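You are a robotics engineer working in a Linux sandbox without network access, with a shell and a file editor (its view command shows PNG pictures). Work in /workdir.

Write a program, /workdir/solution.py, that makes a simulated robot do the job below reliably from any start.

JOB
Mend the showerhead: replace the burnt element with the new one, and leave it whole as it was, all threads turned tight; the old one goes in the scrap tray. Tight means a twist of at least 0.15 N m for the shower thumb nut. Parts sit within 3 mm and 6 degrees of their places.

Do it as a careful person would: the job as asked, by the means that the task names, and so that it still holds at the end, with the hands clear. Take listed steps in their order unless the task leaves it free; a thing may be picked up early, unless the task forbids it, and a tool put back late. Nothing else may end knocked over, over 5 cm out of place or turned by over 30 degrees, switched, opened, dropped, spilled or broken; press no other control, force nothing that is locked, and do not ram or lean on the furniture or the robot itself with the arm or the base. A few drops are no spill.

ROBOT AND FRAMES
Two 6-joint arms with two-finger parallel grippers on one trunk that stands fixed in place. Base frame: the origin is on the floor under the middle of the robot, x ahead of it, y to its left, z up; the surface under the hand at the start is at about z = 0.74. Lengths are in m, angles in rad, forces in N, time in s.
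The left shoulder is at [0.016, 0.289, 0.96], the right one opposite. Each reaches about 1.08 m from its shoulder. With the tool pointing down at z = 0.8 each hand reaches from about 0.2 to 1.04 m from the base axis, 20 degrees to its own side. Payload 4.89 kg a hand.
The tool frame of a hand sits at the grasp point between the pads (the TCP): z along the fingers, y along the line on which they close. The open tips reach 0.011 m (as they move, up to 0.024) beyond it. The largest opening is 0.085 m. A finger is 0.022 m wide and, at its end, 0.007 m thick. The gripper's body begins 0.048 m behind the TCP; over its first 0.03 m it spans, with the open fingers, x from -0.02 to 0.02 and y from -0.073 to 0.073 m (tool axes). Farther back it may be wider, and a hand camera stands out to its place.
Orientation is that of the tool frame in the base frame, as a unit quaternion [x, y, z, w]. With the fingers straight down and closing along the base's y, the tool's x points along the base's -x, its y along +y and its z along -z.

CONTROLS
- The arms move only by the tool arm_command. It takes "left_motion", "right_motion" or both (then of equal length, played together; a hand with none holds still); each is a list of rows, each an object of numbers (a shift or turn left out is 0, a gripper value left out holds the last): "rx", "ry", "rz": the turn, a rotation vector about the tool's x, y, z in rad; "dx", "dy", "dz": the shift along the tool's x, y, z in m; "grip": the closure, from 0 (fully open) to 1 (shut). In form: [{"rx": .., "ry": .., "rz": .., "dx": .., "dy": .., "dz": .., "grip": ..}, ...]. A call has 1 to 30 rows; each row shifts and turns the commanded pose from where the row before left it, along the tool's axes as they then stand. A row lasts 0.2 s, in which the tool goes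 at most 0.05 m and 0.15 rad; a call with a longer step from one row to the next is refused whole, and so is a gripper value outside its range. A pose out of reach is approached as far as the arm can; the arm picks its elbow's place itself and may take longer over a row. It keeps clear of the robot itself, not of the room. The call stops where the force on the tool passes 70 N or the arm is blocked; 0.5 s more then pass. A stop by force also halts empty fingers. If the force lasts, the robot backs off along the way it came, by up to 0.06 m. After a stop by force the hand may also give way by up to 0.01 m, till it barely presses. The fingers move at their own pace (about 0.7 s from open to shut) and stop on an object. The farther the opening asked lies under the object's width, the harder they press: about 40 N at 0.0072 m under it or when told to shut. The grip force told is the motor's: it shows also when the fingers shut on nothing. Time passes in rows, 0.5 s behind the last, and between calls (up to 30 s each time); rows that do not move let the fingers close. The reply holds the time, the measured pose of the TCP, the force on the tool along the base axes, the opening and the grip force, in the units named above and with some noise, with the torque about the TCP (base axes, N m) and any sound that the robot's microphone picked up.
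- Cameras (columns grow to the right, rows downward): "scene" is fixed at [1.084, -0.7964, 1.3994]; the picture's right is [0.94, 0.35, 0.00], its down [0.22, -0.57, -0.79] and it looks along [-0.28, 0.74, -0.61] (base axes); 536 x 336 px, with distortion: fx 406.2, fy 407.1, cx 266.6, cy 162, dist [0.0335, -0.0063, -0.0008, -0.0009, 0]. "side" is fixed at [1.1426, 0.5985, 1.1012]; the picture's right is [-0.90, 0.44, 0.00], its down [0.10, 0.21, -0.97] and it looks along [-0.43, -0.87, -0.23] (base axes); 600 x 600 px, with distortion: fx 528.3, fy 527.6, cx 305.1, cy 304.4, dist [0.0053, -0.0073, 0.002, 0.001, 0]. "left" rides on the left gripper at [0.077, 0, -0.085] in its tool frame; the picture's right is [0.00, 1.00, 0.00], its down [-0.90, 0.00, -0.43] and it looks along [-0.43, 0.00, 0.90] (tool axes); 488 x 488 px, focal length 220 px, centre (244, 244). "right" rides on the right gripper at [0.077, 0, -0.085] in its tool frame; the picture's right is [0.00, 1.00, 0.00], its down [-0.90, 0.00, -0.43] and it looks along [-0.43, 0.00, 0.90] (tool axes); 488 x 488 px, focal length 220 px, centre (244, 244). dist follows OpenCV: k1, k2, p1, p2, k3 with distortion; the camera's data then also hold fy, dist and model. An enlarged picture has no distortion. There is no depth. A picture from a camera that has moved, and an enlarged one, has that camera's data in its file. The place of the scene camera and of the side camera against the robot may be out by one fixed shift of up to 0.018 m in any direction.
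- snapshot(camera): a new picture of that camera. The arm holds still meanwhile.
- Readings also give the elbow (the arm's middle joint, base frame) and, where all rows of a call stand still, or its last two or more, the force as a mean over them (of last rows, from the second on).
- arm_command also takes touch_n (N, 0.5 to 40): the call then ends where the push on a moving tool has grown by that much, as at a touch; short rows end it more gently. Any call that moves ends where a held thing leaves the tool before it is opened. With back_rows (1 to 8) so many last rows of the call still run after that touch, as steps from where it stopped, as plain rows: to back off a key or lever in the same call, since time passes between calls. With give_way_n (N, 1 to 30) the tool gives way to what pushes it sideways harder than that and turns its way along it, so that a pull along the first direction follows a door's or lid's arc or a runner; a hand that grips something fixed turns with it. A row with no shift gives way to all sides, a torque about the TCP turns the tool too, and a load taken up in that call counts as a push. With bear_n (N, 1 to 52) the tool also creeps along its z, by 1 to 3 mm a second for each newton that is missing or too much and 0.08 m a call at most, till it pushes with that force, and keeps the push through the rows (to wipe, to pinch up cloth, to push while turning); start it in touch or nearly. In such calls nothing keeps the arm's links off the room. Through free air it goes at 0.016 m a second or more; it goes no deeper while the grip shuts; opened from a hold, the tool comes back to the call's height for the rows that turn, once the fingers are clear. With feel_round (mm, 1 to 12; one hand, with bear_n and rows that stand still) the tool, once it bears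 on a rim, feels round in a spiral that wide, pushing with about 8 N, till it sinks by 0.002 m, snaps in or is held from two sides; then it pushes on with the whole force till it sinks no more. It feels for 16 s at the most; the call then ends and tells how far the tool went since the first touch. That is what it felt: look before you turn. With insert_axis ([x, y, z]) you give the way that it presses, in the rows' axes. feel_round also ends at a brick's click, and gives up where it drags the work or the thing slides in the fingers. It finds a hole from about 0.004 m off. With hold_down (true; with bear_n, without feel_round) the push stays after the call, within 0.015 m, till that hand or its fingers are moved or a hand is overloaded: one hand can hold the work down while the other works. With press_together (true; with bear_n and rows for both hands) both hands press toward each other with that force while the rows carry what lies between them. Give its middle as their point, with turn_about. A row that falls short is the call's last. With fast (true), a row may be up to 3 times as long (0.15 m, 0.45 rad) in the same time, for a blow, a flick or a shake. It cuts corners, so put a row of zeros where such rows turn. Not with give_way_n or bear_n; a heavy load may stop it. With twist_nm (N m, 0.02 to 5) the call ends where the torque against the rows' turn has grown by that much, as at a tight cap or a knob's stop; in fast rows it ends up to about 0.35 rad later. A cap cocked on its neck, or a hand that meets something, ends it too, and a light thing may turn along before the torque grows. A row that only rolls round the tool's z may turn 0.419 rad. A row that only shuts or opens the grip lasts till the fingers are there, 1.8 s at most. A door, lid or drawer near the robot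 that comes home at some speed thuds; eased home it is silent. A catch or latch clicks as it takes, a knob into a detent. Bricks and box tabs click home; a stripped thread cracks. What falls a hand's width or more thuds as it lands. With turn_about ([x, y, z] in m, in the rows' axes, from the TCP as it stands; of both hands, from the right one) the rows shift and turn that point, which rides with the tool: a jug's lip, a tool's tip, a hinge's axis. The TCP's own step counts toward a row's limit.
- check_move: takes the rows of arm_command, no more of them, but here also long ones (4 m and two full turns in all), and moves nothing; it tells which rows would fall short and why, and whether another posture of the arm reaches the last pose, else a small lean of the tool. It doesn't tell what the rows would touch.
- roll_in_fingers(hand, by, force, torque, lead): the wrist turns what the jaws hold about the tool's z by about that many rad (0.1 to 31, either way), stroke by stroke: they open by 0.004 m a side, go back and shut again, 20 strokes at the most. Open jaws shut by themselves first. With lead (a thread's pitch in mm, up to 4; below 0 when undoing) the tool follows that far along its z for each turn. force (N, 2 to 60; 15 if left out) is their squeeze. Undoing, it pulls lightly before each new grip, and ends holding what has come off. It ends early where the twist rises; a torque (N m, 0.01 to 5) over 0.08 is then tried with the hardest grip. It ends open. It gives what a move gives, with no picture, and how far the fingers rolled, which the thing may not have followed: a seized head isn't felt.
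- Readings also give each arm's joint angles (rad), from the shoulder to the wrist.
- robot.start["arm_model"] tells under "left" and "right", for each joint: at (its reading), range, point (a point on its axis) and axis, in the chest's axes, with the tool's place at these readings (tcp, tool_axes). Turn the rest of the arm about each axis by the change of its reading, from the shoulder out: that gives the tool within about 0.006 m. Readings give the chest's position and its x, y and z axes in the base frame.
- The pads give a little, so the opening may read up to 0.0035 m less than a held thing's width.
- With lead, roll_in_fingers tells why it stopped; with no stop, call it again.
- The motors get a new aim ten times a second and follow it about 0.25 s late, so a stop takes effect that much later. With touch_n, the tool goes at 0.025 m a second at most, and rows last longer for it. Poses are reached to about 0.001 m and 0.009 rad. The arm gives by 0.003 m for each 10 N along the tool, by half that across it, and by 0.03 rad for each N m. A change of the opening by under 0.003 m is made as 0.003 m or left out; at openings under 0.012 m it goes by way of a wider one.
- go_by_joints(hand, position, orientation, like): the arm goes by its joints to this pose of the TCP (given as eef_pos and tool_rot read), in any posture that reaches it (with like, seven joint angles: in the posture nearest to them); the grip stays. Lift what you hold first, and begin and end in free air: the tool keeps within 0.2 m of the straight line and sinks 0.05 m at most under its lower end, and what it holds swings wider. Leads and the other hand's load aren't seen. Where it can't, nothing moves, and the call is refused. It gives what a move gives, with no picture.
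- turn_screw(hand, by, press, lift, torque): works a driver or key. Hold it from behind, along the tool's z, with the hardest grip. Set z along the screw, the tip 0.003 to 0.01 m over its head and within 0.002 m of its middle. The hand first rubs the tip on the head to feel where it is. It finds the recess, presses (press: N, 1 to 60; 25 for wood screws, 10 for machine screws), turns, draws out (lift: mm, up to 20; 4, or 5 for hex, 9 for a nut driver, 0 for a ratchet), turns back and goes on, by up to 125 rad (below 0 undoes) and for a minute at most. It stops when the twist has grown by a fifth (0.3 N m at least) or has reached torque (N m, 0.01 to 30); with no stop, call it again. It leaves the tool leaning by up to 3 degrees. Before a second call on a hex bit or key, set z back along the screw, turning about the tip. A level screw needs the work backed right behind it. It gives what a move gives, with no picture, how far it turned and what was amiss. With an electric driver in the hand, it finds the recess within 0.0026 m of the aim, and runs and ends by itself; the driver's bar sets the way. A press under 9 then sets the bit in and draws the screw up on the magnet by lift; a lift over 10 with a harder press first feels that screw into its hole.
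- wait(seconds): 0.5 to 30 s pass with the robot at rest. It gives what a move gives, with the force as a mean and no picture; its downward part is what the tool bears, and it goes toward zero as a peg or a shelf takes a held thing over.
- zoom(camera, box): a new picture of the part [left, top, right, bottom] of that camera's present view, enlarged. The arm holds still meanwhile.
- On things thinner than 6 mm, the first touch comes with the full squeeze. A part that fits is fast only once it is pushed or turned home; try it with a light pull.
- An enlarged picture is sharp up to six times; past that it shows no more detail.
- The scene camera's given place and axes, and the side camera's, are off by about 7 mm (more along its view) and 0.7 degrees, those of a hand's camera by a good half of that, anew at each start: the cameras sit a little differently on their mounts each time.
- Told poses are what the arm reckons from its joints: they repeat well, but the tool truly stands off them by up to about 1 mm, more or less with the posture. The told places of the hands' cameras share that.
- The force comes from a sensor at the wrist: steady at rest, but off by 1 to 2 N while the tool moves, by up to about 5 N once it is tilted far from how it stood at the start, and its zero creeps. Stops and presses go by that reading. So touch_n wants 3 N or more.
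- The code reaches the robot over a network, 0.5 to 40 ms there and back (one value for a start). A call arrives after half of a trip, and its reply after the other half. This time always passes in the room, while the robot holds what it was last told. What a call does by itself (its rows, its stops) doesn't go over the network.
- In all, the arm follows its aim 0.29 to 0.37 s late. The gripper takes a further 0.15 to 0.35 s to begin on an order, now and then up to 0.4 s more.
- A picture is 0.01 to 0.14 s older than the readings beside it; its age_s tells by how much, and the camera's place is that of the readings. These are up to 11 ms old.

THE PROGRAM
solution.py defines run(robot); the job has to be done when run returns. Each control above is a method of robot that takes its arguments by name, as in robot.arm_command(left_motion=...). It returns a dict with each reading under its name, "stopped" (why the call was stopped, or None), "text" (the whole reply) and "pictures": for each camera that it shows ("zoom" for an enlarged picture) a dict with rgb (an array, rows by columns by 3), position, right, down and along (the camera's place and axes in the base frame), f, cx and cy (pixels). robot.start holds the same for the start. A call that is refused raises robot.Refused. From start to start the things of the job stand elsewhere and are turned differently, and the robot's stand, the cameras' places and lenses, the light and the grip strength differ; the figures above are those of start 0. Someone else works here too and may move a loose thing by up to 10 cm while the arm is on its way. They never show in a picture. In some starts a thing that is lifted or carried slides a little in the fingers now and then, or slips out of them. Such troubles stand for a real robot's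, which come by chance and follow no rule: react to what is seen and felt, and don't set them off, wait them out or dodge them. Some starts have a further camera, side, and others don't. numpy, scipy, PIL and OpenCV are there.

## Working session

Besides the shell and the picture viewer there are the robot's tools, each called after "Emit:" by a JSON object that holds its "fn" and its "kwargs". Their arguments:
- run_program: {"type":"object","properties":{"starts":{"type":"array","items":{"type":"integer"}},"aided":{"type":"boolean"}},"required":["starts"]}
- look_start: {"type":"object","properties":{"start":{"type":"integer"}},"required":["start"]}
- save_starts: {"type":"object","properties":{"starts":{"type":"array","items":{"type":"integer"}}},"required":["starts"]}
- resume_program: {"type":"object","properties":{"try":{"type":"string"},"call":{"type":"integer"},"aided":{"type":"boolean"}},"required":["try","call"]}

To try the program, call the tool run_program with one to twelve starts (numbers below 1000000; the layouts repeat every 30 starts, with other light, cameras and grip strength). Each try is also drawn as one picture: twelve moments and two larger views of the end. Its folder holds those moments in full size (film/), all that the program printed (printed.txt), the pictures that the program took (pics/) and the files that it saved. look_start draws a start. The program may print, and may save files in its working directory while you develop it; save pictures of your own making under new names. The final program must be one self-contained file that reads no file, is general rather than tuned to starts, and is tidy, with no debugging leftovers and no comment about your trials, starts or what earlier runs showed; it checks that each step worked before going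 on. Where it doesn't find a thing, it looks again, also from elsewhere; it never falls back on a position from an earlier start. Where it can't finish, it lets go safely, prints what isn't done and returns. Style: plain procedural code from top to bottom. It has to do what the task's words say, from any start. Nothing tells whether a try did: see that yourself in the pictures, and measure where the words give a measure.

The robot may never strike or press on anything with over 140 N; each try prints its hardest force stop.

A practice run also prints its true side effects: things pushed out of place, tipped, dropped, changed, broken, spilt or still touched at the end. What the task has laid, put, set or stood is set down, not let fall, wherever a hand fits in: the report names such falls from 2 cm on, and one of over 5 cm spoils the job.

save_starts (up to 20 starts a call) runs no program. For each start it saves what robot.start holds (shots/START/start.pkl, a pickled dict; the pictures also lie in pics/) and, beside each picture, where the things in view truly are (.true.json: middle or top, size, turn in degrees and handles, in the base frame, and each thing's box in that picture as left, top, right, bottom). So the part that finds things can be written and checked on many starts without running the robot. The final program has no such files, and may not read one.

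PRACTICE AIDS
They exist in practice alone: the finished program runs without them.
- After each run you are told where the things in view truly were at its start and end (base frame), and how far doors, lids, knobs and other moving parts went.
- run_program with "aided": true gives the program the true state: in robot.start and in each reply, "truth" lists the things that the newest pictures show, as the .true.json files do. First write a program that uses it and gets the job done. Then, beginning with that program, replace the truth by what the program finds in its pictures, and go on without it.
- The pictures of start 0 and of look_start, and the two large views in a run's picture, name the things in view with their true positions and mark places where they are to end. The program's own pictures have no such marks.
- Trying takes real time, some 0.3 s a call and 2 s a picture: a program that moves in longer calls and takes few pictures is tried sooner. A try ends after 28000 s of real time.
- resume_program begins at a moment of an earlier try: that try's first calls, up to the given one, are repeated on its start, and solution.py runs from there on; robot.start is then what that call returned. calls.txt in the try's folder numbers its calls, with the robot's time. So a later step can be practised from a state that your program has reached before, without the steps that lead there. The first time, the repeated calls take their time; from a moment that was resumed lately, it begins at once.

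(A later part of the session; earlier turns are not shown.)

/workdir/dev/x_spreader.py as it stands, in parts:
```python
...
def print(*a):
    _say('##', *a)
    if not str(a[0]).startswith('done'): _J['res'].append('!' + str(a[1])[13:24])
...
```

```bash
cd /workdir; cmp solution.py /tmp/solution_v036.py && echo same; python -c "import ast;ast.parse(open('solution.py').read());print('parses')"; wc -l solution.py; grep -nE "open\(|truth|imwrite|\.save\(|pickle|np\.load" solution.py; ls runs | grep '^036'; ls runs/036_start286 runs/036_start286/film; for s in 286 287 288 296 297 299; do echo "== $s"; tail -n 14 runs/036_start$s/printed.txt; done
```

```text
same
parses
1468 solution.py
036_start286
036_start287
036_start288
036_start289
036_start292
036_start293
036_start294
036_start295
036_start296
036_start297
036_start298
036_start299
runs/036_start286:
calls.txt
film
film.png
pics
printed.txt
solution.py

runs/036_start286/film:
00_0s.png
01_26s.png
02_66s.png
03_91s.png
04_138s.png
05_172s.png
06_244s.png
07_303s.png
08_422s.png
09_522s.png
10_685s.png
11_742s.png
== 286
done: take off the washer
done: take off the rose
done: take off the spreader
done: take off the chamber
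done: take off the burnt element
done: fit the new element
done: fit the chamber
done: fit the spreader
done: fit the rose
done: fit the washer
done: fit the nut
done: tighten the nut
done: check that it is whole
done: scrap the burnt element
== 287
done: take off the rose
done: take off the spreader
done: take off the chamber
done: take off the burnt element
done: fit the new element
trouble: the chamber is not between the fingers
done: fit the chamber
done: fit the spreader
done: fit the rose
done: fit the washer
done: fit the nut
done: tighten the nut
done: check that it is whole
done: scrap the burnt element
== 288
done: take off the rose
done: take off the spreader
done: take off the chamber
done: take off the burnt element
done: fit the new element
done: fit the chamber
done: fit the spreader
done: fit the rose
trouble: the washer is not between the fingers
done: fit the washer
done: fit the nut
done: tighten the nut
done: check that it is whole
done: scrap the burnt element
== 296
done: take off the rose
done: take off the spreader
done: take off the chamber
done: take off the burnt element
done: fit the new element
trouble: the chamber is not between the fingers
done: fit the chamber
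done: fit the spreader
done: fit the rose
done: fit the washer
done: fit the nut
done: tighten the nut
done: check that it is whole
done: scrap the burnt element
== 297
done: take off the rose
done: take off the spreader
done: take off the chamber
done: take off the burnt element
trouble: the new element has tilted in the fingers
done: fit the new element
done: fit the chamber
done: fit the spreader
done: fit the rose
done: fit the washer
done: fit the nut
done: tighten the nut
done: check that it is whole
done: scrap the burnt element
== 299
done: take off the spreader
done: take off the chamber
done: take off the burnt element
done: fit the new element
done: fit the chamber
done: fit the spreader
done: fit the rose
trouble: the washer is not between the fingers
done: fit the washer
done: fit the nut
done: tighten the nut
done: check that it is whole
trouble: the burnt element is not between the fingers
done: scrap the burnt element
```

View /workdir/runs/036_start286/film.png

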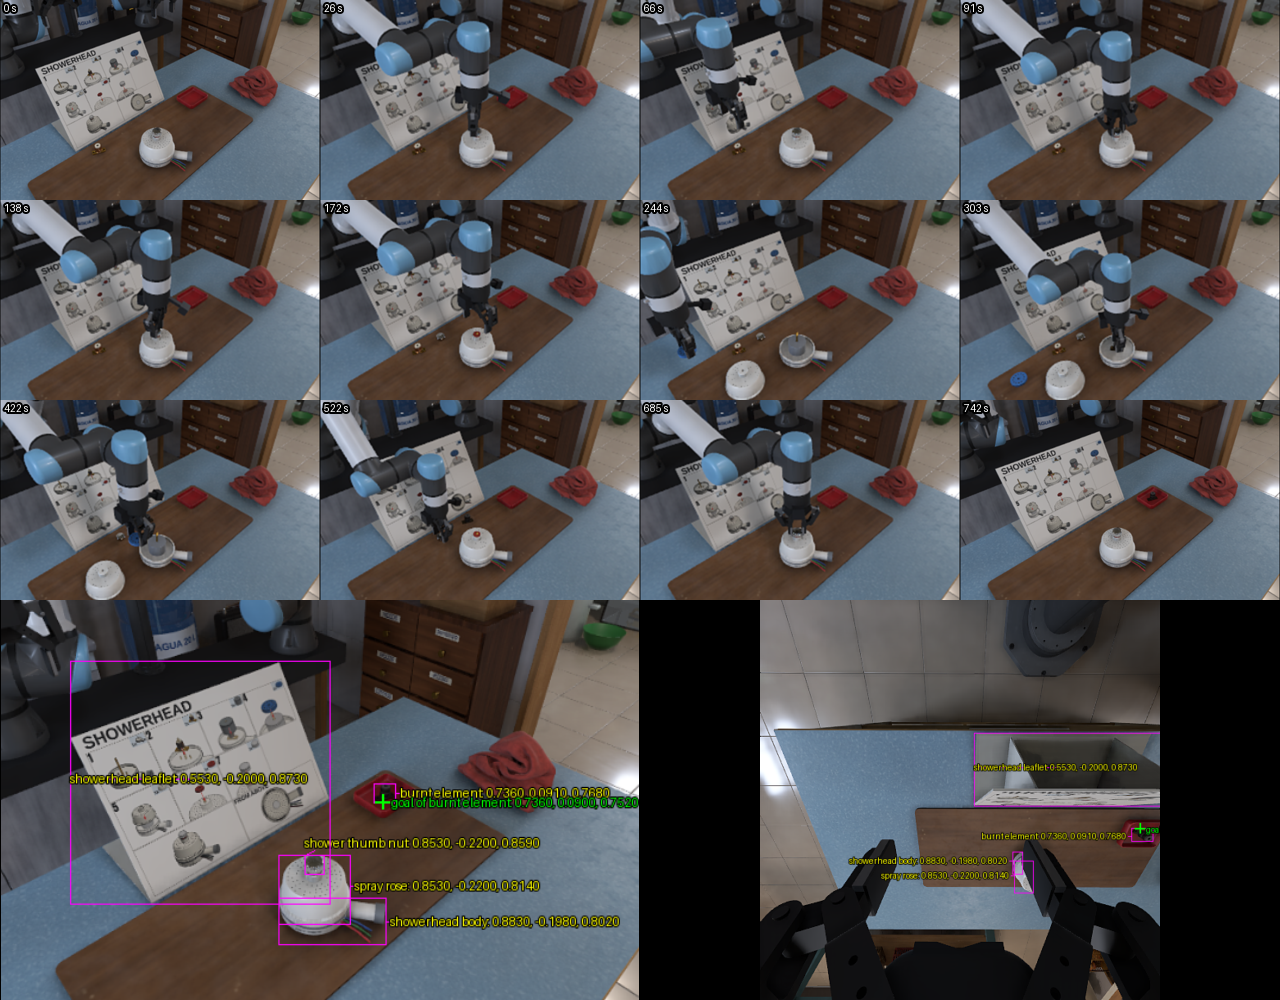

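View /workdir/runs/036_start299/film.png

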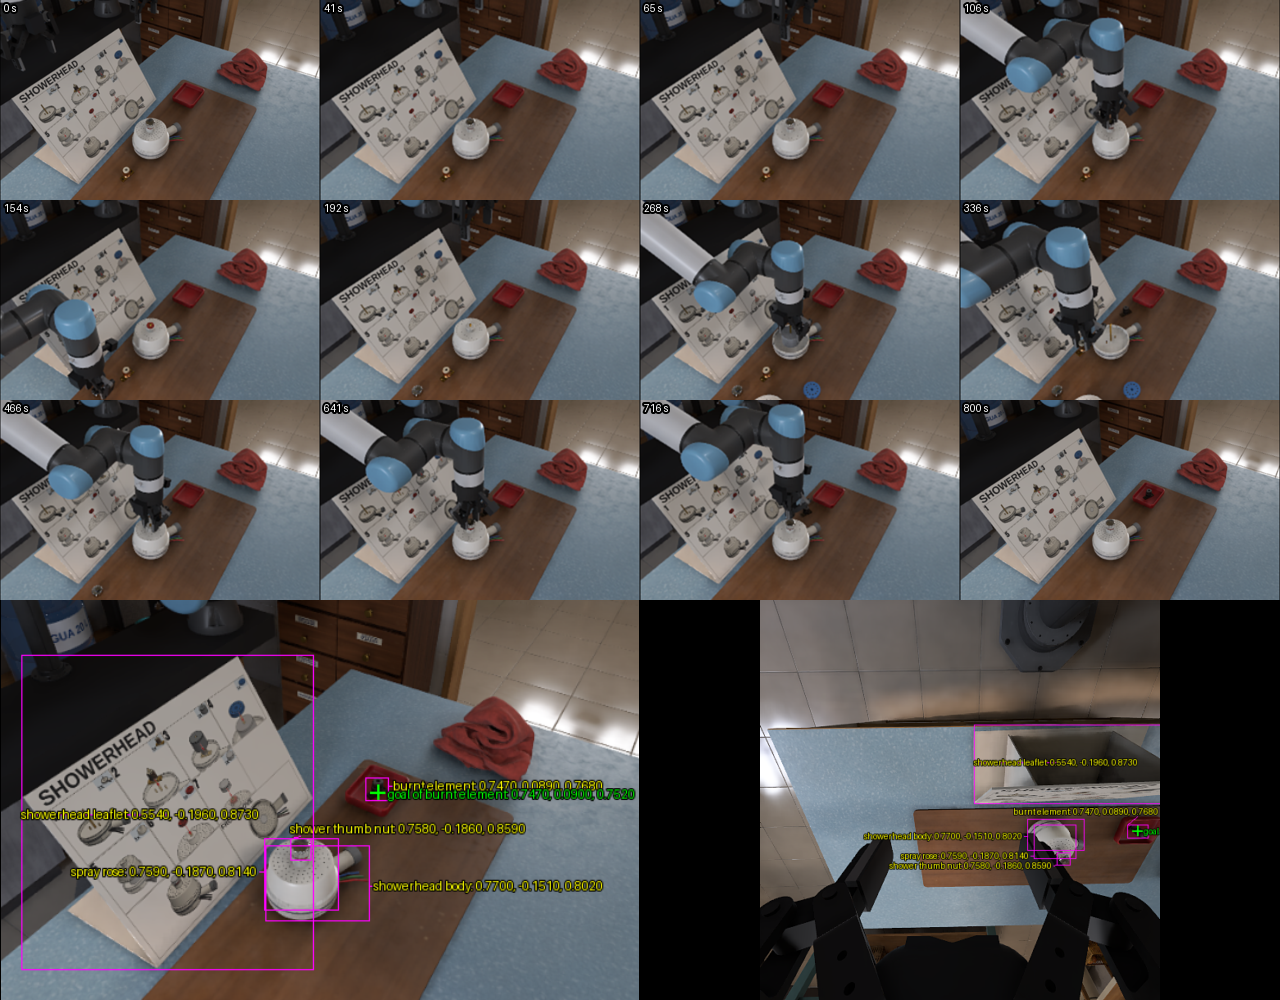

